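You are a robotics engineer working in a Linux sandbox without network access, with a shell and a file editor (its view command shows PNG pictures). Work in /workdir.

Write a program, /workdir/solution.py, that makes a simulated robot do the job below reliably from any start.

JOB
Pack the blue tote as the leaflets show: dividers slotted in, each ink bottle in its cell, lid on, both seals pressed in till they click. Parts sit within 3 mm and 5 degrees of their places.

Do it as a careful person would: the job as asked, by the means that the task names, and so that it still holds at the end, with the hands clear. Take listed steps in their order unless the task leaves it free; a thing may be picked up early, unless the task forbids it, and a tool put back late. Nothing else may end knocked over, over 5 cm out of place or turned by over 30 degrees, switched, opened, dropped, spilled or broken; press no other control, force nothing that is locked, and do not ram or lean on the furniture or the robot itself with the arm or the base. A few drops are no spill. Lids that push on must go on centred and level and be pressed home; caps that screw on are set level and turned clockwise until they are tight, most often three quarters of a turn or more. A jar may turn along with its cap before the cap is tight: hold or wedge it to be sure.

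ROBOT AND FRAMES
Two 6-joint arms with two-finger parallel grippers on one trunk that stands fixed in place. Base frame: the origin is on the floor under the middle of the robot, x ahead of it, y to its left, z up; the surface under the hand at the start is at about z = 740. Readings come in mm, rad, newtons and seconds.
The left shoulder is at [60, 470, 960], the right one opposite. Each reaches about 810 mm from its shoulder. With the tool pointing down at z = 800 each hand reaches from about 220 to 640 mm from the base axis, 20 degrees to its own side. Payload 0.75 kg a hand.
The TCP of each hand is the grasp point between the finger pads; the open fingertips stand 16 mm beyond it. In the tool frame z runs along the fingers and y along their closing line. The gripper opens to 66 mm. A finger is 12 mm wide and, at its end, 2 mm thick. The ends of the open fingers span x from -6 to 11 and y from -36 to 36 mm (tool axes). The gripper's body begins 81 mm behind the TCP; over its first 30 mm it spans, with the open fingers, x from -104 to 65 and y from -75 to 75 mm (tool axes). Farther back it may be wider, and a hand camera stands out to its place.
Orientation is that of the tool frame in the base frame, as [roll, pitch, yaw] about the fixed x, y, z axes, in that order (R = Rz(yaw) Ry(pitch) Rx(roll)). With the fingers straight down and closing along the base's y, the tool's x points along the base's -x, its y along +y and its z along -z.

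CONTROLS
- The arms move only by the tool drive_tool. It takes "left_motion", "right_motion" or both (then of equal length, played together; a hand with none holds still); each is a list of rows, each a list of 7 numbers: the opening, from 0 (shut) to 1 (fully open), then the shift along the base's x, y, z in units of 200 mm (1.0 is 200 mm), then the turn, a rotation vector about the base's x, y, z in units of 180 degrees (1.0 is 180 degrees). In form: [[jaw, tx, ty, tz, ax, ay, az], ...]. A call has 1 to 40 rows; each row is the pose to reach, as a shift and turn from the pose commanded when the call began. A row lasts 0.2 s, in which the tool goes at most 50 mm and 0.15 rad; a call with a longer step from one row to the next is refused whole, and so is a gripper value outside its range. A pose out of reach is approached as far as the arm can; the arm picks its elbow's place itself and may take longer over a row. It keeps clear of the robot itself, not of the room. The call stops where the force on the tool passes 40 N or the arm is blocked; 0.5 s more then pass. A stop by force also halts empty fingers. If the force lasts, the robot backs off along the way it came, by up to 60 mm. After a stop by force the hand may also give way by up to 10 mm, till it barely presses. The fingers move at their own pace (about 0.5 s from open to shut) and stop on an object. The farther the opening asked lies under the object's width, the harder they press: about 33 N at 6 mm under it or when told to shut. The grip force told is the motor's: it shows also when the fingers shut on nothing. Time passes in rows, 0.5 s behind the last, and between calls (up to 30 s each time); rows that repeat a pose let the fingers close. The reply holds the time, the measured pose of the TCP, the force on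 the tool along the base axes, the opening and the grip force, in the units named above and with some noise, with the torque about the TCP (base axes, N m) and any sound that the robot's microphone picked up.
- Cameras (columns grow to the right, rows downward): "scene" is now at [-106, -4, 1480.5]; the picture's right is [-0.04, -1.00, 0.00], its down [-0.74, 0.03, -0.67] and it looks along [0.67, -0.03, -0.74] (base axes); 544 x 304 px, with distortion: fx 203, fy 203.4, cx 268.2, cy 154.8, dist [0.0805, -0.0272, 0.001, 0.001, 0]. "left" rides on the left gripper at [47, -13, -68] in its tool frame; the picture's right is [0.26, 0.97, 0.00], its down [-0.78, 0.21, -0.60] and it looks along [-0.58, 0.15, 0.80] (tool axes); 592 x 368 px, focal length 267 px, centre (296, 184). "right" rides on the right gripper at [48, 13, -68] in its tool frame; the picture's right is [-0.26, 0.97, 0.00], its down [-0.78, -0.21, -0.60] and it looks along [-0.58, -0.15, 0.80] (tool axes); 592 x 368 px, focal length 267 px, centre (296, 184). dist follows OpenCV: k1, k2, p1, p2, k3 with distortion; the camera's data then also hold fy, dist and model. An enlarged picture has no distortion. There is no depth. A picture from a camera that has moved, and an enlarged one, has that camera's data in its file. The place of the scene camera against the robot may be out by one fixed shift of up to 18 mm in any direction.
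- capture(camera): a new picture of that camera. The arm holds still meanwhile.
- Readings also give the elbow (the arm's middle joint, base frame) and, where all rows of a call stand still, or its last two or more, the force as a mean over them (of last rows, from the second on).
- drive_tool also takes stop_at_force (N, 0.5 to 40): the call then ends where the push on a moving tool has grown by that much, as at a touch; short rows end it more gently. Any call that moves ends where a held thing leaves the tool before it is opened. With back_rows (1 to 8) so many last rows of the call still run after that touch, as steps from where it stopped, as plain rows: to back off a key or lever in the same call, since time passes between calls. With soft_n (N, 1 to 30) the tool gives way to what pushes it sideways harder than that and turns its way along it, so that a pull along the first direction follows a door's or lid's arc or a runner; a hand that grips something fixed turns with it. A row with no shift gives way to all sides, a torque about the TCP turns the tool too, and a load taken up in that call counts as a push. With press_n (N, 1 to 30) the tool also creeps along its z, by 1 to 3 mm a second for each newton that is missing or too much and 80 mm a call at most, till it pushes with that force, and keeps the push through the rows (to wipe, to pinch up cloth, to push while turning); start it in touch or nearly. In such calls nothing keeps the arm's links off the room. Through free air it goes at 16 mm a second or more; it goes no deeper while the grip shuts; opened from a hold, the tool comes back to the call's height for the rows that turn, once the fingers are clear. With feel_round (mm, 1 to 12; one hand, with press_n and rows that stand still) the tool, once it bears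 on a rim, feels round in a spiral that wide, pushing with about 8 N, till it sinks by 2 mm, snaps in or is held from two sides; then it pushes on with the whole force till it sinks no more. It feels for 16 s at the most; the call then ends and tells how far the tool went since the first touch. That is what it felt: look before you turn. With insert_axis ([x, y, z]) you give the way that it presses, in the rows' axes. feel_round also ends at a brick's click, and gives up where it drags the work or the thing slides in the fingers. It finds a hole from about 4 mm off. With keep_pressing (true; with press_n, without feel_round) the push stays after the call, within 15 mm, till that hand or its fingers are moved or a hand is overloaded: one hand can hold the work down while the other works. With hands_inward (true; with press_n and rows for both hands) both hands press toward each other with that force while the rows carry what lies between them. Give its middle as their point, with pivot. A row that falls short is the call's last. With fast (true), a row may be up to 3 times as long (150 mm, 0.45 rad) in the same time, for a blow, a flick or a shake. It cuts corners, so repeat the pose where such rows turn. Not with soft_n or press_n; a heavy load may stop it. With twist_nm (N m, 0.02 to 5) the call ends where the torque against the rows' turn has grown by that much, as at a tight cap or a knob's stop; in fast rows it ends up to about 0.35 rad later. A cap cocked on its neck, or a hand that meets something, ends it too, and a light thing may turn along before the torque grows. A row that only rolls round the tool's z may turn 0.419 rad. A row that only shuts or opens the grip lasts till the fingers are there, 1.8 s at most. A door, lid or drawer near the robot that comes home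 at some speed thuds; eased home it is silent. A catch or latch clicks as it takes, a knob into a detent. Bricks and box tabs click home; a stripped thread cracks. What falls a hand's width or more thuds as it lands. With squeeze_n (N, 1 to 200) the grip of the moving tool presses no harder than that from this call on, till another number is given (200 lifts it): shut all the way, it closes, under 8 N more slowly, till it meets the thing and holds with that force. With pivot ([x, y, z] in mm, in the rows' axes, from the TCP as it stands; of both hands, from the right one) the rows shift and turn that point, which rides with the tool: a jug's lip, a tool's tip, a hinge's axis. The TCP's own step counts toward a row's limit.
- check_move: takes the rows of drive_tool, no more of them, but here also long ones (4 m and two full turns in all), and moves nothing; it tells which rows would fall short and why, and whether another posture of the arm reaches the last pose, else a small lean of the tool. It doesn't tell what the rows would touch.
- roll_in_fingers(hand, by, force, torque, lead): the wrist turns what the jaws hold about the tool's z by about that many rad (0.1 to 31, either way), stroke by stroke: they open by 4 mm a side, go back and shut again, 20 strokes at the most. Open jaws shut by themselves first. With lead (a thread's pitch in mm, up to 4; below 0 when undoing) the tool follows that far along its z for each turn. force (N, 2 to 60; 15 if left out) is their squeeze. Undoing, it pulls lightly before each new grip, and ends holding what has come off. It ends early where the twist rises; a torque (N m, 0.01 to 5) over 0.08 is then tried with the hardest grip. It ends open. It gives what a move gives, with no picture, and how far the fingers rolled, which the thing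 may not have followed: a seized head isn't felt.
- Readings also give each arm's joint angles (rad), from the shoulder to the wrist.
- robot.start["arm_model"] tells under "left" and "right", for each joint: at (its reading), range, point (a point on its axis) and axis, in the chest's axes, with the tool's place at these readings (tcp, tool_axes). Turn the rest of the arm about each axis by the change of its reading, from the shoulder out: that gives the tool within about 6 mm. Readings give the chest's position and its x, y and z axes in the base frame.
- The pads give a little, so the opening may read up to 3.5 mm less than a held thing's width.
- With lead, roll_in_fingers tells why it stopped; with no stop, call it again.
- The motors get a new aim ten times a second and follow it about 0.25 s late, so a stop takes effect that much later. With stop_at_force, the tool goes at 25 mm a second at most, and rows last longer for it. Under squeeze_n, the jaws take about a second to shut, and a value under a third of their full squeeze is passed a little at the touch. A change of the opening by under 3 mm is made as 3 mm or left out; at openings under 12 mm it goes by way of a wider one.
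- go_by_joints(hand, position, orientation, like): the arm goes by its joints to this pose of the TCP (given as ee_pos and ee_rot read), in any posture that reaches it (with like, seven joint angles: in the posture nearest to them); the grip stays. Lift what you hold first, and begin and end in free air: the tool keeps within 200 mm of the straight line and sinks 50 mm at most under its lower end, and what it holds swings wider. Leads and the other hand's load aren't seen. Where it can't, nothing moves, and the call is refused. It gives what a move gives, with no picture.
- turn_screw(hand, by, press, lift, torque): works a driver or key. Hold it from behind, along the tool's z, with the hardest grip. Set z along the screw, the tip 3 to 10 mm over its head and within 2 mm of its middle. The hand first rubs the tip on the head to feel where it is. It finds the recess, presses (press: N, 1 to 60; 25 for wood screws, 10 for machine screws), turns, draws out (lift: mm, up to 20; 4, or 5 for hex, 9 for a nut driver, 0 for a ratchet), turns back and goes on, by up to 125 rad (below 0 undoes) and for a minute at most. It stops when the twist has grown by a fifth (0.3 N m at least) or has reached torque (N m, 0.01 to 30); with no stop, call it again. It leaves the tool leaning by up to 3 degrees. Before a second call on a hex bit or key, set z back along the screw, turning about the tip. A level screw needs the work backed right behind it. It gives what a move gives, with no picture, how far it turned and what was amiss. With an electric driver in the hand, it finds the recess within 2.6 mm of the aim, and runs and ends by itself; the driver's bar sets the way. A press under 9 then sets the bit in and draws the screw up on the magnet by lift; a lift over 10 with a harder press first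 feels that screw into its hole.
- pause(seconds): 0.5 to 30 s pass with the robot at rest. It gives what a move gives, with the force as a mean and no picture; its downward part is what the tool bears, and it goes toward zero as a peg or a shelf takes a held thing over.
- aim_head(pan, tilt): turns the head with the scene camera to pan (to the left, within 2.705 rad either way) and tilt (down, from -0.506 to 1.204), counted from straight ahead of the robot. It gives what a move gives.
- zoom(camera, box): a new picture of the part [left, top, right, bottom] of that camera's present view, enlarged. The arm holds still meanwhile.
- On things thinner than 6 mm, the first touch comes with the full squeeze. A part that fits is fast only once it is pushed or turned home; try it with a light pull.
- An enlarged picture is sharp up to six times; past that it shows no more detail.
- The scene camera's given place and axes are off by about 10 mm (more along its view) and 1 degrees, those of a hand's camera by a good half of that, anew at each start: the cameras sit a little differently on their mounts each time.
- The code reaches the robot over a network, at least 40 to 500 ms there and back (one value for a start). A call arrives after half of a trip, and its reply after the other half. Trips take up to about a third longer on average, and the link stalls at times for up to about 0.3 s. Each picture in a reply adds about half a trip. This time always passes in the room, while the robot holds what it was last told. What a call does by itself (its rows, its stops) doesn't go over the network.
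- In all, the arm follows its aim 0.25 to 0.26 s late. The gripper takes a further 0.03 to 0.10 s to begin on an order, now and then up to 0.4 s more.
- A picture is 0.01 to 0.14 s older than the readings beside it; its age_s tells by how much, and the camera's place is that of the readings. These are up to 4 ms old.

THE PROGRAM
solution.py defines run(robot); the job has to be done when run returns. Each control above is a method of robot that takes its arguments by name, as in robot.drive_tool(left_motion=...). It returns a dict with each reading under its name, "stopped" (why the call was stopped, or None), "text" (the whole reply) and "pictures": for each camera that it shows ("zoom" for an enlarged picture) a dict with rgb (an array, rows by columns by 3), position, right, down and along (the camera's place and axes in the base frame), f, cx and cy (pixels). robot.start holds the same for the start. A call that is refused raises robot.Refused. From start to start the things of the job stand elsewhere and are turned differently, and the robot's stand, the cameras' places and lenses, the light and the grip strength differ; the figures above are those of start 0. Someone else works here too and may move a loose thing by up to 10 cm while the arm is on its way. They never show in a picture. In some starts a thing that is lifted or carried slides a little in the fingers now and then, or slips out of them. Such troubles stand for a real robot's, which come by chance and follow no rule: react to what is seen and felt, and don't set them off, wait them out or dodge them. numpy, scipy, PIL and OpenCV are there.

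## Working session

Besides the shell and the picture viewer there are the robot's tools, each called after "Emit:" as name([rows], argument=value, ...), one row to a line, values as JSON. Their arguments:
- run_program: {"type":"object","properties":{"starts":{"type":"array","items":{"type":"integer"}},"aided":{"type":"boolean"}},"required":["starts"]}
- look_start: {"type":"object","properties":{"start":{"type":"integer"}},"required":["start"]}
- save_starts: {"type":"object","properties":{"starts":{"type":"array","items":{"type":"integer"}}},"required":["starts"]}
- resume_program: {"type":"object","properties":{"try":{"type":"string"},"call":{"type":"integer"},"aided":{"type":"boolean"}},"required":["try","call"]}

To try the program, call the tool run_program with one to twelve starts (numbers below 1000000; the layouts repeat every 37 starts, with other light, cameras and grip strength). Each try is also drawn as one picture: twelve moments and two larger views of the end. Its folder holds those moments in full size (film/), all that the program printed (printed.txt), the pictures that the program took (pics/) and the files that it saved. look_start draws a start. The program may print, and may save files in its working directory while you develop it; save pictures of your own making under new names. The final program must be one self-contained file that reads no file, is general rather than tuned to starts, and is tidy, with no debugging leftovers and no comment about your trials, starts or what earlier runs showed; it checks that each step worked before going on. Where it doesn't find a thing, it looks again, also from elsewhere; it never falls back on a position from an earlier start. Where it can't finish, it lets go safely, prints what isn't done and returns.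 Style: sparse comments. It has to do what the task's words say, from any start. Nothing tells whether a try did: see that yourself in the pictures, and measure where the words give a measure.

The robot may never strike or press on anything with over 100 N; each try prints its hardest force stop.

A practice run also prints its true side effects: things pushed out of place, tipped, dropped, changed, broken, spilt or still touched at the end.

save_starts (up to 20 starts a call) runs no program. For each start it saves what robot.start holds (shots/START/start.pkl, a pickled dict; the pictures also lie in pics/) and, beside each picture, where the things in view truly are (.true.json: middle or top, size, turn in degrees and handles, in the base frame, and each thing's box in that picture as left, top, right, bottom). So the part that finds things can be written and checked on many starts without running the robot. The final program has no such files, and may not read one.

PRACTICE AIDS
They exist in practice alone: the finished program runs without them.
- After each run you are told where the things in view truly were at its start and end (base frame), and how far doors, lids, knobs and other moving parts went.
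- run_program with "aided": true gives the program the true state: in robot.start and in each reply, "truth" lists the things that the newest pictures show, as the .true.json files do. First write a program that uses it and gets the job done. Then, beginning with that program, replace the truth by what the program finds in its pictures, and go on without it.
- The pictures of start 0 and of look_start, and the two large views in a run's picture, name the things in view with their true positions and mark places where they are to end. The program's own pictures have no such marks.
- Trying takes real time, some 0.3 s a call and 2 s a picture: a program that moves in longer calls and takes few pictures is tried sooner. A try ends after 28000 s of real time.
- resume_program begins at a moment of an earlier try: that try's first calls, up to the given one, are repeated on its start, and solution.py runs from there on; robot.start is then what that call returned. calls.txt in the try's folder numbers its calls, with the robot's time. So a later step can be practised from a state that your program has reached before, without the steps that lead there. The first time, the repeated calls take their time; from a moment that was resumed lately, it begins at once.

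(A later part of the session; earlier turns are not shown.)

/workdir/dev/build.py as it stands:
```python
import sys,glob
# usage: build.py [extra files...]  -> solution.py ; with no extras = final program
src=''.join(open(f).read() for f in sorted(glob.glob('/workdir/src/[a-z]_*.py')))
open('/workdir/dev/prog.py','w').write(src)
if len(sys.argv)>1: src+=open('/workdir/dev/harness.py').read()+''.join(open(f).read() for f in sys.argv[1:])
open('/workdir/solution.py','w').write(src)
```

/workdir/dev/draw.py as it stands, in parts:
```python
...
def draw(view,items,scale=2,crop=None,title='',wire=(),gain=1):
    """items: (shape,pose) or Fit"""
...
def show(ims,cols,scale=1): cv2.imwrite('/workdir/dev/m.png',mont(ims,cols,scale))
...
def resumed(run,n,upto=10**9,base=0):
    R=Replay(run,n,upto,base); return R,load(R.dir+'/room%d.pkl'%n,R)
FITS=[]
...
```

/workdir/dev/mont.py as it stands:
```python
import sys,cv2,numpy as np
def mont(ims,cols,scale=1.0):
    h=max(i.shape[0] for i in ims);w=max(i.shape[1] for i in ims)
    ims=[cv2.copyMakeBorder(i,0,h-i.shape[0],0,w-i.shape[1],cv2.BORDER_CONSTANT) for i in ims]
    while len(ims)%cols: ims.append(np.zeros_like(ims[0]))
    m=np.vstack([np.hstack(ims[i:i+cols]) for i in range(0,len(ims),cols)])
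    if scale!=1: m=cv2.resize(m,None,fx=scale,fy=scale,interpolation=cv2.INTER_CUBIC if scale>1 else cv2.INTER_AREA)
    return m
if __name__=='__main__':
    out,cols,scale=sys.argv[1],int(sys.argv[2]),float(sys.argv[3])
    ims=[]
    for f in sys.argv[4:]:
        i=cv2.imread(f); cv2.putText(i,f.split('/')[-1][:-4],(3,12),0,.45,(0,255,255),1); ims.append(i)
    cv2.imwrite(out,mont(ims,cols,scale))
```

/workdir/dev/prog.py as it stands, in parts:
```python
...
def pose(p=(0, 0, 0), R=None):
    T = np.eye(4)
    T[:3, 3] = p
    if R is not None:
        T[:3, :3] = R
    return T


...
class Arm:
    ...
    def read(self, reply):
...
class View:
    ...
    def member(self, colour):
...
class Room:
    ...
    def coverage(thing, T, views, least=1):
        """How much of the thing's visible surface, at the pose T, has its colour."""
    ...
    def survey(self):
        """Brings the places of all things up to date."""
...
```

```bash
cd /workdir; for n in 195 198 200 211 213 215 216; do echo == $n; grep -E "^MOVE|TROUBLE|SEARCH|STOP|REFUSED" runs/035_start$n/log.txt | cut -c1-120 | sed 's/ lacking.*//; s/MOVE //' | awk '{printf "%s | ", $0} END {print ""}' | sed 's/  */ /g; s/ cpu [0-9]*//g; s/ tilt [0-9,]*//g; s/place //g; s/ bottle//g; s/ divider//g; s/\. / /g; s/\.\]/]/g'; done
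```

```text
== 195
SEARCH ['short'] -> ['short'] | right long [ 382 -138]->[ 518 -146] 0 cost 0.2 | SEARCH [] -> [] | right short [309 -57]->[ 510 -209] 3 cost 0.2 | right short [345 -68]->[ 518 -145] 1 cost 0.5 | right short [ 339 -215]->[526 -82] 2 cost 1.3 | left green [534 176]->[490 280] None cost 4.8 | left yellow [591 82]->[630 260] None cost 5.2 | left red [506 82]->[390 120] None cost 4.7 | right tote [ 518 -145]->[500 60] None cost 0.7 | left black [336 71]->[471 97] 9 cost 0.1 | left yellow [632 261]->[536 88] 6 cost 0.3 | left red [391 120]->[480 161] 11 cost 0.3 | left yellow [331 192]->[463 33] 7 cost 0.3 | left green [420 225]->[544 152] 4 cost 0.5 | left black [642 170]->[527 25] 8 cost 1.0 | left red [570 300]->[519 -39] 10 cost 1.6 | left green [492 280]->[454 -30] 5 cost 2.0 | right lid [ 491 -599]->[499 61] 12 cost 2.8 | TROUBLE the lid does not go in | right lid [ 389 -284]->[499 61] 12 cost 1.4 | right seal [ 624 -375]->[480 -86] 14 cost 2.6 | right seal [ 669 -155]->[501 -51] None cost 16.2 | left seal [499 -53]->[519 207] 13 cost 2.1 | 
== 198
SEARCH ['seal'] -> [] | right long [ 395 -130]->[ 522 -171] 0 cost 0.2 | right short [316 -58]->[ 524 -234] 3 cost 0.2 | right short [351 -57]->[ 522 -170] 1 cost 0.3 | right short [ 363 -211]->[ 520 -106] 2 cost 0.7 | left red [537 79]->[570 220] None cost 5.1 | TROUBLE the red is not where it was | left red [408 81]->[410 260] None cost 4.9 | left yellow [511 182]->[570 260] None cost 4.5 | left red [587 30]->[390 120] None cost 5.8 | right tote [ 524 -170]->[500 60] None cost 0.3 | left black [323 103]->[473 98] 9 cost 0.1 | left yellow [573 261]->[537 89] 6 cost 0.3 | left red [411 260]->[481 162] 11 cost 0.3 | left yellow [406 189]->[463 35] 7 cost 0.3 | left green [501 295]->[545 153] 4 cost 0.5 | left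 black [662 266]->[527 26] 8 cost 0.9 | left red [390 120]->[518 -38] 10 cost 1.6 | left green [656 181]->[454 -29] 5 cost 3.1 | right lid [ 497 -592]->[500 62] 12 cost 3.5 | right seal [ 649 -223]->[479 -84] 14 cost 1.9 | right seal [ 295 -446]->[371 81] None cost 7.2 | left seal [372 82]->[522 209] 13 cost 1.2 | 
== 200
SEARCH ['seal'] -> [] | right long [ 350 -196]->[ 469 -196] 0 cost 0.1 | right short [ 278 -118]->[ 469 -196] 1 cost 0.2 | right short [ 314 -118]->[ 475 -132] 2 cost 0.2 | right short [ 314 -274]->[ 464 -259] 3 cost 0.2 | left green [474 188]->[470 280] None cost 4.5 | left yellow [447 32]->[550 260] None cost 4.7 | right tote [ 470 -196]->[470 60] None cost 0.3 | left black [365 105]->[439 97] 9 cost 0.0 | left red [299 0]->[448 161] 11 cost 0.1 | left yellow [551 260]->[430 34] 7 cost 0.2 | left yellow [367 302]->[503 88] 6 cost 0.2 | left green [471 279]->[512 152] 4 cost 0.3 | left red [612 87]->[486 -39] 10 cost 1.8 | left green [371 198]->[421 -30] 5 cost 1.8 | right black [ 644 -117]->[495 25] 8 cost 2.0 | TROUBLE the black is not where it was | right black [ 633 -115]->[495 25] 8 cost 1.7 | right lid [ 448 -532]->[467 61] 12 cost 1.4 | right seal [ 603 -265]->[447 -86] 14 cost 2.4 | right seal [ 310 -367]->[336 -21] None cost 9.7 | left seal [340 -15]->[487 207] 13 cost 2.3 | 
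== 211
right tote [572 -42]->[ 550 -180] None cost 0.5 | right long [442 20]->[ 549 -182] 0 cost 1.0 | right short [403 -59]->[ 549 -246] 3 cost 0.1 | right short [371 97]->[ 549 -182] 1 cost 2.6 | right short [406 97]->[ 550 -117] 2 cost 3.5 | right tote [ 549 -181]->[540 -40] None cost 0.2 | left red [592 366]->[505 58] 11 cost 2.2 | left black [680 449]->[505 -7] 9 cost 2.3 | left green [406 229]->[570 58] 4 cost 2.8 | left yellow [644 188]->[570 -7] 6 cost 2.9 | left yellow [512 176]->[430 220] None cost 4.3 | left tote [537 -39]->[550 160] None cost 0.4 | left black [487 331]->[583 132] 8 cost 0.5 | left yellow [430 220]->[518 131] 7 cost 0.2 | TROUBLE audit yellow True | left yellow [517 133]->[518 131] 7 cost 1.3 | left red [555 454]->[584 67] 10 cost 1.3 | left green [700 291]->[519 66] 5 cost 2.2 | TROUBLE audit black True | left black [518 192]->[517 195] 9 cost 1.1 | left tote [550 163]->[ 540 -120] None cost 3.8 | TROUBLE audit green True | TROUBLE audit green True | TROUBLE audit yellow True | TROUBLE audit red True | right green [ 508 -218]->[ 506 -216] 5 cost 0.9 | right yellow [574 -89]->[572 -88] 6 cost 1.3 | right red [506 -24]->[508 -23] 11 cost 2.5 | right green [575 -25]->[ 630 -300] None cost 5.9 | right green [ 631 -300]->[572 -23] 4 cost 1.6 | right lid [ 569 -411]->[ 539 -119] 12 cost 0.7 | right seal [ 366 -361]->[540 29] 13 cost 2.3 | right seal [ 416 -222]->[ 538 -267] 14 cost 3.1 | 
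== 213
SEARCH ['seal', 'short'] -> [] | right tote [ 520 -157]->[ 510 -120] None cost 0.5 | right long [ 408 -152]->[ 509 -121] 0 cost 0.6 | right short [332 -73]->[ 509 -185] 3 cost 0.1 | right short [369 -74]->[ 510 -120] 1 cost 0.5 | right short [ 367 -233]->[510 -56] 2 cost 1.4 | right black [331 97]->[ 542 -152] 8 cost 0.3 | right red [ 645 -177]->[ 541 -216] 10 cost 1.0 | right green [443 86]->[543 -23] 4 cost 1.2 | left yellow [330 244]->[370 60] None cost 4.6 | right yellow [369 61]->[ 477 -151] 7 cost 0.3 | left green [517 306]->[370 60] None cost 5.2 | right green [369 60]->[ 476 -216] 5 cost 0.7 | left black [448 220]->[370 60] None cost 4.6 | right black [368 61]->[477 -87] 9 cost 0.3 | left yellow [595 86]->[390 60] None cost 5.4 | right yellow [390 60]->[542 -88] 6 cost 0.4 | left red [703 166]->[370 60] None cost 7.5 | right red [370 61]->[477 -23] 11 cost 1.2 | right lid [ 482 -595]->[ 509 -119] 12 cost 0.3 | right seal [ 646 -240]->[511 29] 13 cost 2.3 | TROUBLE the seal does not go in | right seal [ 471 -309]->[ 509 -267] 14 cost 1.2 | right seal [279 -18]->[336 46] None cost 7.2 | left seal [337 44]->[511 29] 13 cost 1.4 | 
== 215
right tote [566 -74]->[ 560 -140] None cost 0.2 | right PUSH seal [435 -66] by [-16 97 0] | right long [389 -59]->[ 561 -142] 0 cost 1.1 | right short [306 13]->[ 570 -205] 3 cost 0.4 | right short [ 352 -143]->[ 563 -141] 1 cost 0.8 | right short [341 15]->[555 -78] 2 cost 2.0 | left red [454 178]->[450 340] None cost 4.3 | STOP 363 stopped in row 15 (left hand): the held thing left the tool; the commanded pose is now the measured one | TROUBLE the arm was stopped | SEARCH ['red'] -> [] | left seal [425 5]->[409 434] None cost 7.2 | right tote [ 563 -142]->[510 20] None cost 0.3 | left black [338 177]->[483 55] 9 cost 0.3 |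 left yellow [504 283]->[548 46] 6 cost 0.8 | left red [593 190]->[493 119] 11 cost 0.9 | left green [366 260]->[557 109] 4 cost 1.0 | left yellow [381 369]->[473 -8] 7 cost 1.1 | left black [660 270]->[538 -18] 8 cost 1.4 | left red [441 134]->[370 140] None cost 8.9 | STOP 773 stopped in row 7 (left hand): the held thing left the tool; the commanded pose is now the measured one | TROUBLE the arm was stopped | left red [417 148]->[370 140] None cost 8.8 | right red [370 140]->[528 -81] 10 cost 2.7 | left green [509 384]->[370 140] None cost 7.2 | right green [369 140]->[464 -72] 5 cost 2.7 | right lid [ 482 -468]->[510 19] 12 cost 1.5 | left seal [409 435]->[532 166] 13 cost 1.2 | right seal [ 569 -322]->[ 565 -333] None cost 7.0 | right seal [ 566 -335]->[ 489 -127] 14 cost 1.2 | 
== 216
SEARCH ['short'] -> [] | right PUSH seal [ 425 -192] by [27 7 0] | right tote [578 -9]->[ 550 -200] None cost 0.3 | right long [448 20]->[ 551 -204] 0 cost 0.6 | right short [410 -57]->[ 541 -267] 3 cost 0.1 | right short [366 95]->[ 551 -204] 1 cost 2.1 | right short [403 95]->[ 559 -140] 2 cost 3.8 | right tote [ 551 -204]->[550 20] None cost 0.7 | left black [578 383]->[516 52] 9 cost 0.6 | left red [618 291]->[516 116] 11 cost 1.1 | left yellow [404 351]->[581 52] 6 cost 1.3 | left green [524 234]->[581 116] 4 cost 1.7 | TROUBLE audit green True | left green [581 114]->[581 116] 4 cost 2.6 | left black [700 355]->[581 -12] 8 cost 2.2 | left yellow [675 210]->[516 -12] 7 cost 3.1 | left tote [548 19]->[540 180] None cost 0.3 | left green [454 445]->[509 86] 5 cost 0.5 | left red [394 225]->[575 87] 10 cost 0.7 | TROUBLE audit yellow True | TROUBLE audit black True | left black [574 149]->[574 151] 8 cost 0.6 | left yellow [510 148]->[509 150] 7 cost 0.9 | left tote [541 183]->[ 550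 -140] None cost 4.2 | TROUBLE audit green True | TROUBLE audit green True | TROUBLE audit yellow True | TROUBLE audit red True | TROUBLE audit red True | TROUBLE audit black True | right black [ 583 -175]->[ 580 -173] 8 cost 0.8 | right red [ 583 -240]->[ 580 -238] 10 cost 0.8 | right green [ 516 -239]->[ 515 -237] 5 cost 0.9 | right yellow [ 584 -110]->[ 581 -109] 6 cost 1.1 | right red [515 -46]->[517 -44] 11 cost 2.2 | right green [586 -47]->[ 610 -340] None cost 5.7 | right green [ 610 -341]->[582 -45] 4 cost 1.3 | right lid [ 538 -448]->[ 548 -141] 12 cost 0.6 | right seal [ 383 -288]->[ 547 -289] 14 cost 1.2 | right seal [ 445 -180]->[549 7] 13 cost 2.2 | 
```

```bash
cd /workdir; python dev/build.py; tail -22 runs/035_start196/log.txt | cut -c1-200; cat > /tmp/t.py <<'E'
exec(open('/workdir/dev/draw.py').read())
R,room=resumed('035_start196',960)
R.i+=0
print([l[0] for l in R.log[955:]])
try: room.survey()
except (End,Trouble) as e: print('end',e)
ims=[]
for f in FITS:
    print(f.shape.name,f.count,f.expected,f.share,f.pose[:3,3], room.coverage(room.tote,f.pose,f.views)); ims.append(draw(f.views[0],[f],1.5))
ims.append(cv2.resize(cv2.cvtColor((FITS[0].views[0].member('blue')*255).astype(np.uint8),cv2.COLOR_GRAY2BGR),None,fx=1.5,fy=1.5))
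show(ims,2)
E
python /tmp/t.py
```

```text
   grip 28.8 
   withdraw true[ 135.  -180.8   38. ] tilt1
   fit269 yellow l+s n[32, 0] s0.94 d[ 0.8 -0.9 -0.6 -0.  -0.1  0. ] sd[0.1 0.2 0.2 0.1 0.1 0.1]
   fit270 yellow l+s n[35, 0] s0.95 d[ 0.9 -0.8 -0.9 -0.1 -0.5  0. ] sd[0.1 0.3 0.2 0.6 0.2 0.6]
   bring h6 miss[ 0.1  0.2 -0.2] F[ 0.4  1.9 -0.8] true[ 79.7 127.5  41. ] tilt1
   bring h-1 miss[0.1 0.4 1.9] F[-4.2  7.4  2.2] true[ 79.7 127.5  37. ] tilt1
   grip 49.8 
   withdraw 
   TRUE yellow bottle [ 0.   4.  -0.3] tilt 0 yaw -33.0 tote [538.0, 5.0, 783.0] 91.0
CHECKPOINT 960 t 1722.0
STOPPED no yellow bottle is in sight and reach : room.work()
         ~~~~~~~~~^^
  File "solution.py", line 1914, in work
    move = self.next_move()
  File "solution.py", line 2121, in next_move
    t0 = time.process_time(); m = nm(s)
                                  ~~^^^
  File "solution.py", line 1904, in next_move
    raise Trouble(f"no {self.undone()[0].name} is in sight and reach")
prog.Trouble: no yellow bottle is in sight and reach

END 4 1722.0 cpu 140.696302778
['drive_tool', 'drive_tool', 'drive_tool', 'drive_tool', 'capture', 'zoom', 'zoom', 'zoom', 'zoom', 'zoom', 'zoom', 'zoom', 'zoom', 'zoom']
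end the tote is not to be seen
tote 338 338 1.0 [538.64   0.22 740.11] 0.1971379
```

View /workdir/dev/m.png

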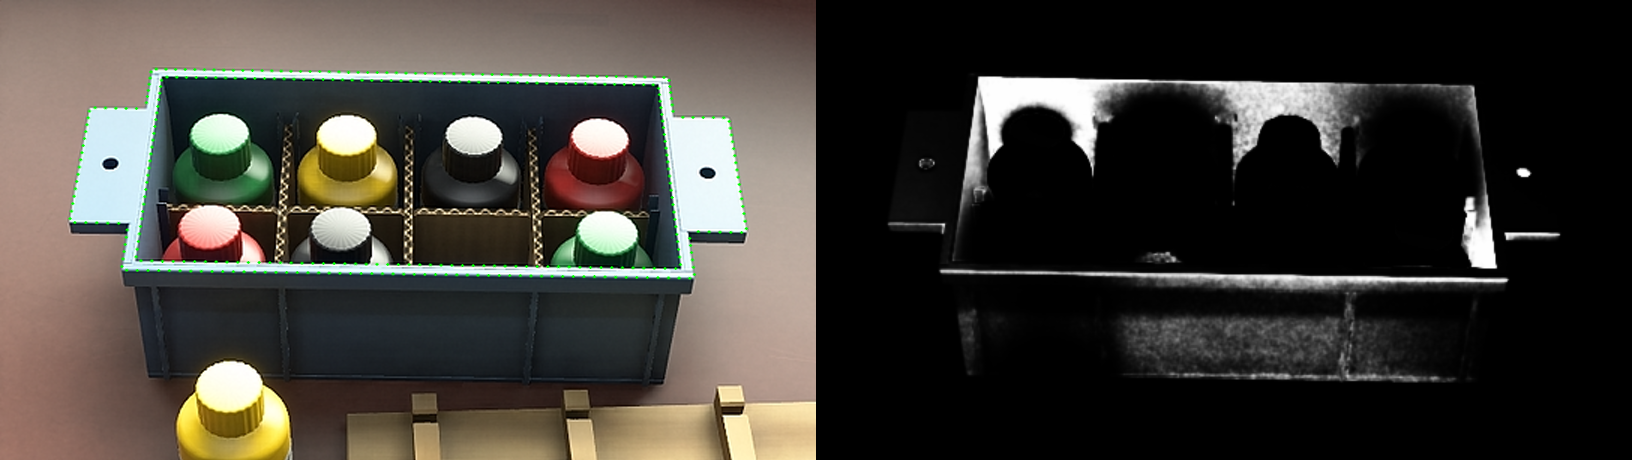

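```bash
cd /workdir; awk '/MOVE right lid/{c++} c>=1' runs/035_start195/log.txt | cut -c1-190 | head -90; cat dev/cells.py
```

```text
MOVE right lid [ 491. -599.]->[499.  61.] place 12 cost 2.8 tilt 44,45 cpu 5 lacking []
   fit276 lid r n[157] s1.00 d[-2.  -0.3  1.8  0.1  0.2  0.3] sd[1.5 0.2 0.2 0.1 0.1 0.1]
   fit277 lid r n[73] s1.00 d[ 0.1 -0.   0.6  0.1  0.1 -0.1] sd[0.9 0.2 0.1 0.1 0.1 0.1]
   grip 34.8 true[-96.2  32.5  40. ] tilt0
   grip 13.3 
   withdraw true[-654.4  -78.    25. ] tilt0
   fit278 tote r n[0] s0.00 d[ 0.  0.  0. -0. -0. -0.] sd
   fit279 tote s n[56] s1.00 d[-0.1  0.8 -0.  -0.   0.   0. ] sd[0.3 0.3 0.3 0.  0.  0.1]
   fit280 tote l n[0] s0.00 d[ 0.  0.  0. -0. -0. -0.] sd
   fit281 lid s+l n[142, 145] s0.89 d[ 3.  -1.6  1.7 -1.3  0.1 -0.1] sd[0.1 0.2 0.2 0.1 0.1 0.1]
   fit282 lid s+l n[144, 144] s0.89 d[ 3.  -1.6  1.8 -1.3  0.  -0.1] sd[0.1 0.2 0.2 0.1 0.1 0.1]
   bring h12 miss[-0.1 -0.1 -0.9] F[ 3.2  3.1 -3. ] true[  0.3  -2.  106. ] tilt1
   fit283 tote r n[0] s0.00 d[ 0.  0.  0. -0. -0. -0.] sd
   fit284 tote s n[54] s1.00 d[-0.   0.7 -0.  -0.   0.   0. ] sd[1.2 0.3 0.3 0.  0.  0.1]
   fit285 tote l n[0] s0.00 d[ 0.  0.  0. -0. -0. -0.] sd
   fit286 lid s+l n[143, 148] s0.88 d[ 0.  -0.2 -0.1 -0.2  0.  -0. ] sd[0.1 0.2 0.3 0.1 0.1 0.1]
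   fit287 lid s+l n[144, 149] s0.89 d[ 0.  -0.2 -0.1 -0.2  0.  -0. ] sd[0.1 0.2 0.3 0.1 0.1 0.1]
   bring h12 miss[-0.2  0.2  0. ] F[ 1.3  0.9 -3. ] true[  0.3  -2.  107. ] tilt2
   bring h0 miss[0.1 0.4 3.9] F[7.6 8.1 0.3] true[ 0.3 -2.  99. ] tilt2
   fit288 tote r n[0] s0.00 d[ 0.  0.  0. -0. -0. -0.] sd
   fit289 tote s n[0] s0.00 d[ 0.  0.  0. -0. -0. -0.] sd
   fit290 tote l n[0] s0.00 d[ 0.  0.  0. -0. -0. -0.] sd
   fit291 lid s+l n[144, 141] s0.86 d[-0.2 -0.4  2.8 -0.6 -0.6 -0.3] sd[0.1 0.2 0.2 0.1 0.1 0.1]
   fit292 lid s+l n[146, 142] s0.86 d[-0.2 -0.4  2.9 -0.6 -0.6 -0.3] sd[0.1 0.2 0.3 0.1 0.1 0.1]
   bring h14 miss[-0.8 -0.1 -5.3] F[10.8 10.9 -4. ] true[  0.3  -2.  101. ] tilt2
   fit293 tote r n[0] s0.00 d[ 0.  0.  0. -0. -0. -0.] sd
   fit294 tote s n[0] s0.00 d[ 0.  0.  0. -0. -0. -0.] sd
   fit295 tote l n[0] s0.00 d[ 0.  0.  0. -0. -0. -0.] sd
   fit296 lid s+l n[144, 143] s0.86 d[-0.1  0.1 -0.   0.  -0.  -0. ] sd[0.1 0.2 0.2 0.1 0.1 0.1]
   fit297 lid s+l n[143, 144] s0.86 d[-0.1  0.1 -0.1  0.  -0.  -0.1] sd[0.1 0.2 0.2 0.1 0.1 0.1]
   bring h12 miss[0.1 0.1 0.3] F[-1.4 -0.7 -2.5] true[  0.3  -2.  105. ] tilt2
   fit298 tote r n[0] s0.00 d[ 0.  0.  0. -0. -0. -0.] sd
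   fit299 tote s n[54] s1.00 d[-0.   0.7 -0.  -0.   0.   0. ] sd[1.2 0.3 0.3 0.  0.  0.1]
   fit300 tote l n[0] s0.00 d[ 0.  0.  0. -0. -0. -0.] sd
   fit301 lid s+l n[139, 148] s0.88 d[ 0.2  1.2 -2.5  0.8  0.2  0.1] sd[0.1 0.2 0.3 0.1 0.1 0.1]
   fit302 lid s+l n[139, 148] s0.88 d[ 0.2  1.3 -2.6  0.8  0.2  0.1] sd[0.1 0.2 0.3 0.1 0.1 0.1]
   bring h12 miss[ 0.4 -0.4 -0. ] F[-4.6 -4.9 -2.5] true[ -0.9  -1.1 107. ] tilt1
   bring h0 miss[-0.5  1.4  6.5] F[-9.6 -9.3  0.3] true[  1.    0.1 101. ] tilt1
   fit303 tote r n[0] s0.00 d[ 0.  0.  0. -0. -0. -0.] sd
   fit304 tote s n[0] s0.00 d[ 0.  0.  0. -0. -0. -0.] sd
   fit305 tote l n[0] s0.00 d[ 0.  0.  0. -0. -0. -0.] sd
   fit306 lid s+l n[144, 142] s0.87 d[-0.6 -0.3  2.6 -0.5 -0.3 -0.5] sd[0.1 0.2 0.2 0.1 0.1 0.1]
   fit307 lid s+l n[146, 142] s0.87 d[-0.7 -0.3  2.7 -0.5 -0.3 -0.5] sd[0.1 0.2 0.2 0.1 0.1 0.1]
   bring h14 miss[-0.2 -0.5 -3.9] F[-2.6 -2.2 -4.3] true[ -1.8  -1.3 102. ] tilt2
   fit308 tote r n[0] s0.00 d[ 0.  0.  0. -0. -0. -0.] sd
   fit309 tote s n[0] s0.00 d[ 0.  0.  0. -0. -0. -0.] sd
   fit310 tote l n[0] s0.00 d[ 0.  0.  0. -0. -0. -0.] sd
   fit311 lid s+l n[140, 141] s0.85 d[ 0.7 -1.2 -0.2 -0.2 -0.3  0.3] sd[0.1 0.2 0.2 0.1 0.1 0.1]
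   fit312 lid s+l n[141, 141] s0.85 d[ 0.7 -1.2 -0.2 -0.2 -0.3  0.3] sd[0.1 0.2 0.2 0.1 0.1 0.1]
   bring h12 miss[-0.1  0.1  0.5] F[ 4.7  4.  -1.9] true[  0.4  -3.  105. ] tilt2
   fit313 tote r n[0] s0.00 d[ 0.  0.  0. -0. -0. -0.] sd
   fit314 tote s n[54] s1.00 d[-0.   0.7 -0.  -0.   0.   0. ] sd[1.2 0.3 0.3 0.  0.  0.1]
   fit315 tote l n[0] s0.00 d[ 0.  0.  0. -0. -0. -0.] sd
   fit316 lid s+l n[141, 150] s0.89 d[ 0.   1.2 -2.6  0.8  0.2  0. ] sd[0.1 0.2 0.3 0.1 0.1 0.1]
   fit317 lid s+l n[141, 149] s0.88 d[ 0.   1.2 -2.7  0.8  0.2  0. ] sd[0.1 0.2 0.3 0.1 0.1 0.1]
   bring h12 miss[-0.3  0.2  0.6] F[ 6.5  6.5 -1.9] true[  0.1  -1.  108. ] tilt1
   bring h0 miss[-0.4  0.3  4. ] F[-10.9 -11.2  -1. ] true[ 0.1 -1.  99. ] tilt1
   fit318 tote r n[0] s0.00 d[ 0.  0.  0. -0. -0. -0.] sd
   fit319 tote s n[0] s0.00 d[ 0.  0.  0. -0. -0. -0.] sd
   fit320 tote l n[0] s0.00 d[ 0.  0.  0. -0. -0. -0.] sd
   fit321 lid s+l n[151, 143] s0.89 d[-0.1 -0.7  2.3 -0.9 -0.7 -0.3] sd[0.1 0.2 0.2 0.1 0.1 0.1]
   fit322 lid s+l n[151, 143] s0.89 d[-0.1 -0.8  2.3 -0.9 -0.8 -0.3] sd[0.1 0.2 0.2 0.1 0.1 0.1]
   bring h14 miss[-0.8 -0.5 -6.6] F[ 2.1  4.2 -6.5] true[ -0.9  -1.1 100. ] tilt2
TROUBLE the lid does not go in
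   withdraw true[ -2.   -0.3 106. ] tilt1
CHECKPOINT 942 t 1607.1
   fit323 tote s n[338] s1.00 d[ 0. -0. -0. -0. -0.  0.] sd[0.2 0.5 0.6 0.1 0.2 0.1]
   fit324 tote l n[338] s1.00 d[ 0.4  2.6 -1.2  0.2 -0.  -0.2] sd[0.4 0.3 0.5 0.2 0.1 0.1]
   fit325 green  s+l n[46, 59] s0.96 d[0.1 0.3 0.3 0.  0.  0. ] sd[0.1 0.1 0.2 0.2 0.2 0.2]
   fit326 green  s+l n[46, 59] s0.96 d[ 0.1  0.3  0.5  0.4  0.2 -0. ] sd[0.1 0.2 0.2 0.4 0.4 1. ]
   fit327 green  s+l n[61, 58] s0.93 d[-1.4 -0.8  0.4 -0.  -0.   0. ] sd[0.1 0.1 0.2 0.2 0.2 0.2]
   fit328 green  s+l n[63, 59] s0.94 d[-1.4 -0.8  0.6 -0.   0.1  0. ] sd[0.2 0.1 0.2 0.4 0.4 1. ]
   fit329 yellow s+l n[47, 62] s1.00 d[-0.8  0.2  0.4  0.   0.  -0. ] sd[0.1 0.1 0.2 0.2 0.2 0.2]
   fit330 yellow s+l n[47, 61] s0.98 d[-0.9  0.3  0.6  0.4  0.4  0. ] sd[0.2 0.2 0.2 0.4 0.4 1. ]
   fit331 yellow s+l n[64, 64] s0.97 d[-0.1  0.5  0.5  0.   0.   0. ] sd[0.1 0.1 0.2 0.2 0.2 0.2]
   fit332 yellow s+l n[63, 65] s0.97 d[-0.   0.5  0.8  0.1  0.3  0. ] sd[0.2 0.1 0.2 0.4 0.5 1. ]
   fit333 red bo s+l n[42, 56] s0.95 d[0.3 0.2 0.3 0.  0.  0. ] sd[0.1 0.1 0.2 0.2 0.2 0.2]
   fit334 red bo s+l n[42, 54] s0.93 d[0.3 0.3 0.4 0.2 0.3 0. ] sd[0.2 0.1 0.2 0.4 0.4 1. ]
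   fit335 red bo s+l n[62, 59] s0.90 d[-0.1 -0.4  0.5  0.  -0.   0. ] sd[0.1 0.1 0.2 0.2 0.2 0.2]
   fit336 red bo s+l n[65, 62] s0.93 d[-0.1 -0.4  0.8  0.7 -0.2 -0. ] sd[0.2 0.2 0.2 0.4 0.4 1. ]
   fit337 black  s+l n[39, 49] s0.81 d[-0.6 -0.3 -0.   0.   0.   0. ] sd[0.1 0.1 0.2 0.2 0.2 0.2]
   fit338 black  s+l n[41, 47] s0.81 d[-0.6 -0.2 -0.2  0.1 -0.   0. ] sd[0.2 0.2 0.2 0.4 0.4 1. ]
   fit339 black  s+l n[57, 53] s0.81 d[-1.2 -0.8  0.1 -0.  -0.   0. ] sd[0.2 0.1 0.2 0.2 0.2 0.2]
   fit340 black  s+l n[59, 53] s0.80 d[-1.1 -1.   0.  -0.8 -0.7  0. ] sd[0.2 0.1 0.2 0.4 0.5 1. ]
   fit341 long d s+l n[52, 71] s0.74 d[-0.2  0.1 -0.2  0.   0.   0. ] sd[0.6 0.2 0.3 0.2 0.1 0.1]
   fit342 long d s+l n[61, 75] s0.78 d[-4.  -0.1  0.  -0.1 -0.2 -0.2] sd[0.2 0.4 0.3 0.8 0.2 0.2]
   fit343 short  s+l n[43, 27] s0.85 d[ 2.2 -0.2  0.4  0.   0.   0. ] sd[0.6 0.1 0.2 0.2 0.2 0.1]
   fit344 short  s+l n[50, 26] s0.84 d[ 2.1 -0.   0.7  0.3 -0.2  0. ] sd[0.7 0.2 0.2 0.3 0.3 0.1]
   fit345 short  s+l n[39, 30] s0.85 d[ 0.3 -0.2  0.5  0.  -0.  -0. ] sd[0.6 0.1 0.2 0.2 0.2 0.1]
   fit346 short  s+l n[41, 32] s0.89 d[ 2.1  0.2  0.9  0.9 -0.2 -0. ] sd[0.5 0.2 0.2 0.5 0.3 0.1]
"""true offsets of the packed bottles in the tote's true frame, whenever they change"""
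import sys; sys.path.insert(0,'/workdir/dev')
from draw import *
log=[l for l in pickle.load(open('/workdir/runs/%s/rec.pkl'%sys.argv[1],'rb')) if not isinstance(l[2],str)]
last=None; lo,hi=(int(a) for a in sys.argv[2:4])
for i,l in enumerate(log):
    tr=l[2].get('truth')
    if tr and lo<=i<=hi:
        t=[o for o in tr if 'blue' in o['name']]
        if not t: continue
        T=flat(*t[0]['centre'][:2],wrap(t[0]['yaw']*DEG-np.pi/2,np.pi)+np.pi/2); out={}
        for o in tr:
            if 'bottle' in o['name']:
                p=apply(inv(T),o['centre'])
                for k,(st,sh,at) in enumerate(PLACES):
                    if sh in BOTTLES and norm(p[:2]-at[:2,3])<12 and p[2]<45: out[k]=(p[:2]-at[:2,3]).round(1).tolist()
        s=str(sorted(out.items()))
        if s!=last and len(out)>=int(sys.argv[4]): print(i,t[0]['centre'][:2],t[0]['yaw'],s); last=s
```

```bash
cd /workdir; awk '/MOVE right seal/{c++} c>=1' runs/035_start213/log.txt | cut -c1-190 | head -84
```

```text
MOVE right seal [ 646. -240.]->[511.  29.] place 13 cost 2.3 tilt 50,40 cpu 1 lacking []
   fit310 seal r n[66] s0.97 d[ 0.5  4.5 -0.1  0.5 -0.  -0. ] sd[0.1 0.  0.3 0.3 0.1 0.1]
   fit311 seal r n[64] s0.63 d[ 0.  -0.   1.6 -0.  -0.   0. ] sd[0.2 0.  0.3 0.3 0.1 0.1]
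   fit312 seal r n[0] s0.00 d[ 0. -0.  0. -0.  0.  0.] sd
   grip 31.9 true[ 0. -1. 97.] tilt0
   grip 16.3 
   withdraw true[ 86.6 222.6   9. ] tilt91
   fit313 lid r n[33] s1.00 d[ 0.2  0.3  0.1  0.   0.  -0.1] sd[0.4 0.7 1.  0.3 0.3 0.2]
   fit314 lid s n[13] s1.00 d[ 0.5  2.2  0.1 -0.   0.  -0.3] sd[0.3 0.7 0.3 0.  0.  0.2]
   fit315 lid l n[53] s0.98 d[ 0.  -0.1 -0.1 -0.  -0.  -0.1] sd[0.3 0.3 0.3 0.  0.  0.1]
   fit316 seal r+s+l n[19, 0, 34] s0.73 d[ 0.7  0.8 -0.3  0.  -0.7 -0.3] sd[0.1 0.2 0.2 0.5 0.4 0.6]
   fit317 seal r+s+l n[16, 0, 32] s0.68 d[ 1.3  1.2 -0.3  0.9 -3.2 -0.3] sd[0.1 0.2 0.2 0.5 0.4 0.6]
   bring h20 miss[-0.3  0.3 -0.2] F[-0.1  1.5  0.1] true[150.  -1. 111.] tilt1
   fit318 lid r n[32] s1.00 d[ 0.3 -0.2 -0.1 -0.  -0.  -0. ] sd[0.4 0.7 1.  0.3 0.3 0.2]
   fit319 lid s n[10] s0.91 d[ 0.5  2.2  0.1 -0.   0.  -0.3] sd[0.3 0.7 0.3 0.  0.  0.2]
   fit320 lid l n[48] s0.98 d[-0.1 -0.  -0.1 -0.  -0.  -0.1] sd[0.3 0.3 0.3 0.  0.  0.1]
   fit321 seal r+s+l n[19, 0, 35] s0.71 d[ 0.3  0.4 -0.2  0.1  0.  -0.1] sd[0.1 0.2 0.2 0.5 0.4 0.6]
   fit322 seal r+s+l n[19, 0, 37] s0.74 d[ 0.3  0.5 -0.3  0.1  0.1 -0.1] sd[0.1 0.2 0.2 0.5 0.4 0.6]
   bring h20 miss[-0.2  0.3 -0.4] F[ 1.   1.4 -0.8] true[150.  -0. 111.] tilt1
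   bring h7 miss[1.4 1.6 7.8] F[-3.4 -5.7  2.5] true[151.  -2. 106.] tilt1
   fit323 lid r n[31] s1.00 d[-0.1  0.  -0.   0.   0.  -0. ] sd[0.4 0.7 1.  0.3 0.3 0.2]
   fit324 lid s n[10] s1.00 d[ 0.3  2.2  0.1 -0.   0.  -0.3] sd[0.3 0.7 0.3 0.  0.  0.2]
   fit325 lid l n[57] s0.98 d[-0.1 -0.  -0.1 -0.  -0.  -0.1] sd[0.3 0.2 0.3 0.  0.  0.1]
   fit326 seal r+s+l n[19, 0, 30] s0.70 d[ 0.1  0.2 -0.3  0.  -0.4 -0.1] sd[0.1 0.2 0.2 0.5 0.4 0.6]
   fit327 seal r+s+l n[18, 0, 29] s0.69 d[ 0.2  0.2 -0.5  0.2 -0.9 -0.1] sd[0.1 0.2 0.2 0.5 0.5 0.6]
   bring h24 miss[-0.1 -1.  -7.7] F[-1.4 -3.3 -2.1] true[148.   -0.1 108. ] tilt1
   fit328 lid r n[33] s1.00 d[-0.4 -0.1 -0.1  0.   0.   0. ] sd[0.4 0.7 1.  0.3 0.2 0.2]
   fit329 lid s n[10] s1.00 d[ 0.6  2.3  0.1 -0.   0.  -0.3] sd[0.3 0.7 0.3 0.  0.  0.2]
   fit330 lid l n[49] s0.98 d[-0.1 -0.  -0.1 -0.  -0.  -0.1] sd[0.3 0.3 0.3 0.  0.  0.1]
   fit331 seal r+s+l n[16, 0, 27] s0.62 d[ 0.1  0.4 -0.1  0.2  0.8 -0.1] sd[0.1 0.2 0.2 0.6 0.4 0.6]
   fit332 seal r+s+l n[17, 0, 29] s0.66 d[ 0.1  0.4 -0.2 -0.   0.7 -0.1] sd[0.1 0.2 0.2 0.5 0.4 0.6]
   bring h20 miss[ 0.2 -0.1  0.2] F[-1.  -1.8  0.6] true[150.  -1. 112.] tilt2
   fit333 lid r n[33] s1.00 d[ 0.2  0.2  0.1  0.  -0.   0. ] sd[0.4 0.7 1.  0.3 0.3 0.2]
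   fit334 lid s n[12] s1.00 d[ 0.5  2.2  0.1 -0.   0.  -0.3] sd[0.3 0.7 0.3 0.  0.  0.2]
   fit335 lid l n[48] s0.98 d[-0.1 -0.  -0.1 -0.  -0.  -0.1] sd[0.3 0.3 0.3 0.  0.  0.1]
   fit336 seal r+s+l n[18, 0, 37] s0.72 d[-0.1 -0.1 -0.1 -0.1  0.1  0. ] sd[0.1 0.2 0.2 0.5 0.4 0.6]
   fit337 seal r+s+l n[14, 0, 34] s0.63 d[-0.1 -0.2 -0.1 -0.1 -0.   0.1] sd[0.1 0.2 0.2 0.5 0.4 0.6]
   bring h20 miss[-0.2  0.4  0.5] F[ 1.   1.4 -0.3] true[151.  -0. 112.] tilt2
   bring h7 miss[1.7 2.2 7.4] F[5.  5.7 3.2] true[152.  -2. 106.] tilt1
   fit338 lid r n[31] s1.00 d[-0.1 -0.1 -0.1 -0.   0.  -0.1] sd[0.4 0.7 1.  0.3 0.3 0.2]
   fit339 lid s n[11] s1.00 d[ 0.7  2.3  0.1 -0.   0.  -0.3] sd[0.3 0.7 0.3 0.  0.  0.2]
   fit340 lid l n[52] s0.98 d[-0.1 -0.  -0.1 -0.  -0.  -0.1] sd[0.3 0.3 0.3 0.  0.  0.1]
   fit341 seal r+s+l n[18, 0, 29] s0.70 d[ 0.1  0.1 -0.4 -0.  -0.6 -0. ] sd[0.1 0.2 0.2 0.5 0.4 0.6]
   fit342 seal r+s+l n[17, 0, 26] s0.65 d[ 0.2  0.  -0.2  0.2 -1.5  0. ] sd[0.1 0.2 0.2 0.6 0.5 0.6]
   bring h24 miss[ 0.6 -2.  -7.5] F[ 2.2  1.5 -2.6] true[148.   -1.1 108. ] tilt1
   fit343 lid r n[33] s1.00 d[ 0.  -0.2 -0.1 -0.   0.  -0.1] sd[0.4 0.7 1.  0.3 0.3 0.2]
   fit344 lid s n[11] s1.00 d[ 0.5  2.2  0.1 -0.   0.  -0.3] sd[0.3 0.7 0.3 0.  0.  0.2]
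   fit345 lid l n[48] s0.98 d[-0.1 -0.  -0.1 -0.  -0.  -0.1] sd[0.3 0.3 0.3 0.  0.  0.1]
   fit346 seal r+s+l n[17, 0, 30] s0.66 d[ 0.6  0.1  0.2  0.5 -2.5  0. ] sd[0.1 0.1 0.2 0.5 0.4 0.6]
   fit347 seal r+s+l n[16, 0, 27] s0.62 d[ 0.6  0.1  0.3  0.5 -3.1  0. ] sd[0.1 0.1 0.2 0.5 0.5 0.6]
   bring h20 miss[ 0.1 -0.1 -0.4] F[ 4.1  5.1 -2. ] true[151.  -1. 111.] tilt3
   fit348 lid r n[32] s1.00 d[-0.5  0.   0.   0.   0.   0.1] sd[0.4 0.7 1.  0.3 0.3 0.2]
   fit349 lid s n[10] s1.00 d[-0.   2.2  0.1 -0.   0.  -0.4] sd[0.3 0.7 0.3 0.  0.  0.2]
   fit350 lid l n[61] s0.98 d[-0.7 -0.  -0.1 -0.  -0.  -0.1] sd[0.3 0.2 0.3 0.  0.  0.1]
   fit351 seal r+s+l n[14, 0, 29] s0.58 d[ 0.1  0.1  0.2  0.4 -0.3 -0. ] sd[0.1 0.1 0.2 0.5 0.4 0.6]
   fit352 seal r+s+l n[13, 0, 29] s0.56 d[ 0.1  0.1  0.2  0.4 -0.5  0. ] sd[0.1 0.1 0.2 0.5 0.4 0.6]
   bring h20 miss[ 0.5  0.  -0.2] F[ 4.5  4.6 -0.8] true[152.  -1. 111.] tilt3
   bring h7 miss[1.7 1.9 7.1] F[-4.1 -5.4  2.4] true[153.  -3. 106.] tilt4
   fit353 lid r n[30] s1.00 d[-0.1  0.1  0.   0.   0.  -0. ] sd[0.5 0.7 1.  0.3 0.2 0.2]
   fit354 lid s n[9] s1.00 d[-0.2  2.2  0.1 -0.   0.  -0.3] sd[0.4 0.7 0.3 0.  0.  0.2]
   fit355 lid l n[70] s0.99 d[-0.8 -0.1 -0.1 -0.  -0.  -0.2] sd[0.3 0.2 0.3 0.  0.  0.1]
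   fit356 seal r+s+l n[16, 0, 27] s0.67 d[-0.1 -0.2  0.3  0.3  0.3  0.1] sd[0.1 0.1 0.2 0.6 0.4 0.6]
   fit357 seal r+s+l n[17, 0, 23] s0.63 d[-0.   0.   0.7  0.4  0.6  0. ] sd[0.1 0.1 0.2 0.5 0.4 0.6]
   bring h24 miss[ 0.4 -0.1 -3.4] F[ 1.1  2.  -1.7] true[151.  -1. 112.] tilt3
TROUBLE the seal does not go in
   withdraw true[151.  -2. 115.] tilt3
CHECKPOINT 1027 t 1611.8
   fit358 lid s n[152] s0.98 d[ 0. -0.  0. -0.  0.  0.] sd[0.2 0.5 0.4 0.1 0.1 0.1]
   fit359 lid l n[139] s0.99 d[ 1.1  1.8  0.9  0.  -0.1  0. ] sd[0.7 0.3 0.6 0.2 0.1 0.1]
MOVE right seal [ 471. -309.]->[ 509. -267.] place 14 cost 1.2 tilt 38,40 cpu 0 lacking []
   withdraw true[-198.4   51.4  364. ] tilt52
   fit360 lid r n[40] s1.00 d[ 0.2  0.6 -0.6  0.1  0.  -0.1] sd[0.2 0.3 0.4 0.3 0.2 0.1]
   fit361 lid s n[136] s0.98 d[ 0.  0. -0.  0.  0.  0.] sd[0.2 0.3 0.3 0.  0.  0.1]
   fit362 lid l n[136] s0.99 d[-0.   0.  -0.1 -0.   0.  -0. ] sd[0.3 0.2 0.3 0.  0.  0.1]
   fit363 seal r+s+l n[35, 51, 58] s0.95 d[-1.3 -2.   0.6 -1.8  1.8  0.4] sd[0.1 0.1 0.1 0.3 0.4 0.6]
   fit364 seal r+s+l n[34, 52, 57] s0.95 d[-1.3 -2.   0.6 -1.9  2.2  0.4] sd[0.1 0.1 0.1 0.3 0.4 0.6]
   bring h20 miss[-0.2  0.   0.3] F[-1.4 -0.9 -1.5] true[-147.    -0.2  110. ] tilt1
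   fit365 lid r n[40] s1.00 d[ 0.1  0.2  0.3 -0.  -0.  -0.1] sd[0.2 0.3 0.4 0.3 0.2 0.1]
   fit366 lid s n[128] s0.98 d[ 0.  0. -0. -0.  0.  0.] sd[0.2 0.3 0.3 0.  0.  0.1]
   fit367 lid l n[123] s1.00 d[ 0.  0. -0. -0. -0.  0.] sd[0.3 0.2 0.3 0.  0.  0.1]
   fit368 seal r+s+l n[34, 52, 50] s0.93 d[-0.  -0.   0.1 -0.4  0.3 -0. ] sd[0.1 0.1 0.1 0.3 0.4 0.6]
   fit369 seal r+s+l n[34, 52, 50] s0.93 d[-0.1 -0.   0.1 -0.4  0.5 -0. ] sd[0.1 0.1 0.1 0.3 0.4 0.6]
   bring h20 miss[-0.  -0.1 -0.6] F[ 2.7  1.1 -0.8] true[-147.    -0.2  110. ] tilt1
   bring h7 miss[-0.8  0.   0.1] F[-5.  -0.7 -0.7] true[-147.     0.8   97. ] tilt0
```

```bash
cd /workdir; cat > /tmp/t.py <<'E'
exec(open('/workdir/dev/draw.py').read())
d='/workdir/runs/035_start213/fits/'
show([cv2.imread(d+f+'.jpg') for f in ('321_0','321_1','321_2','318_0')],2)
E
python /tmp/t.py
```

```text
(no output)
```

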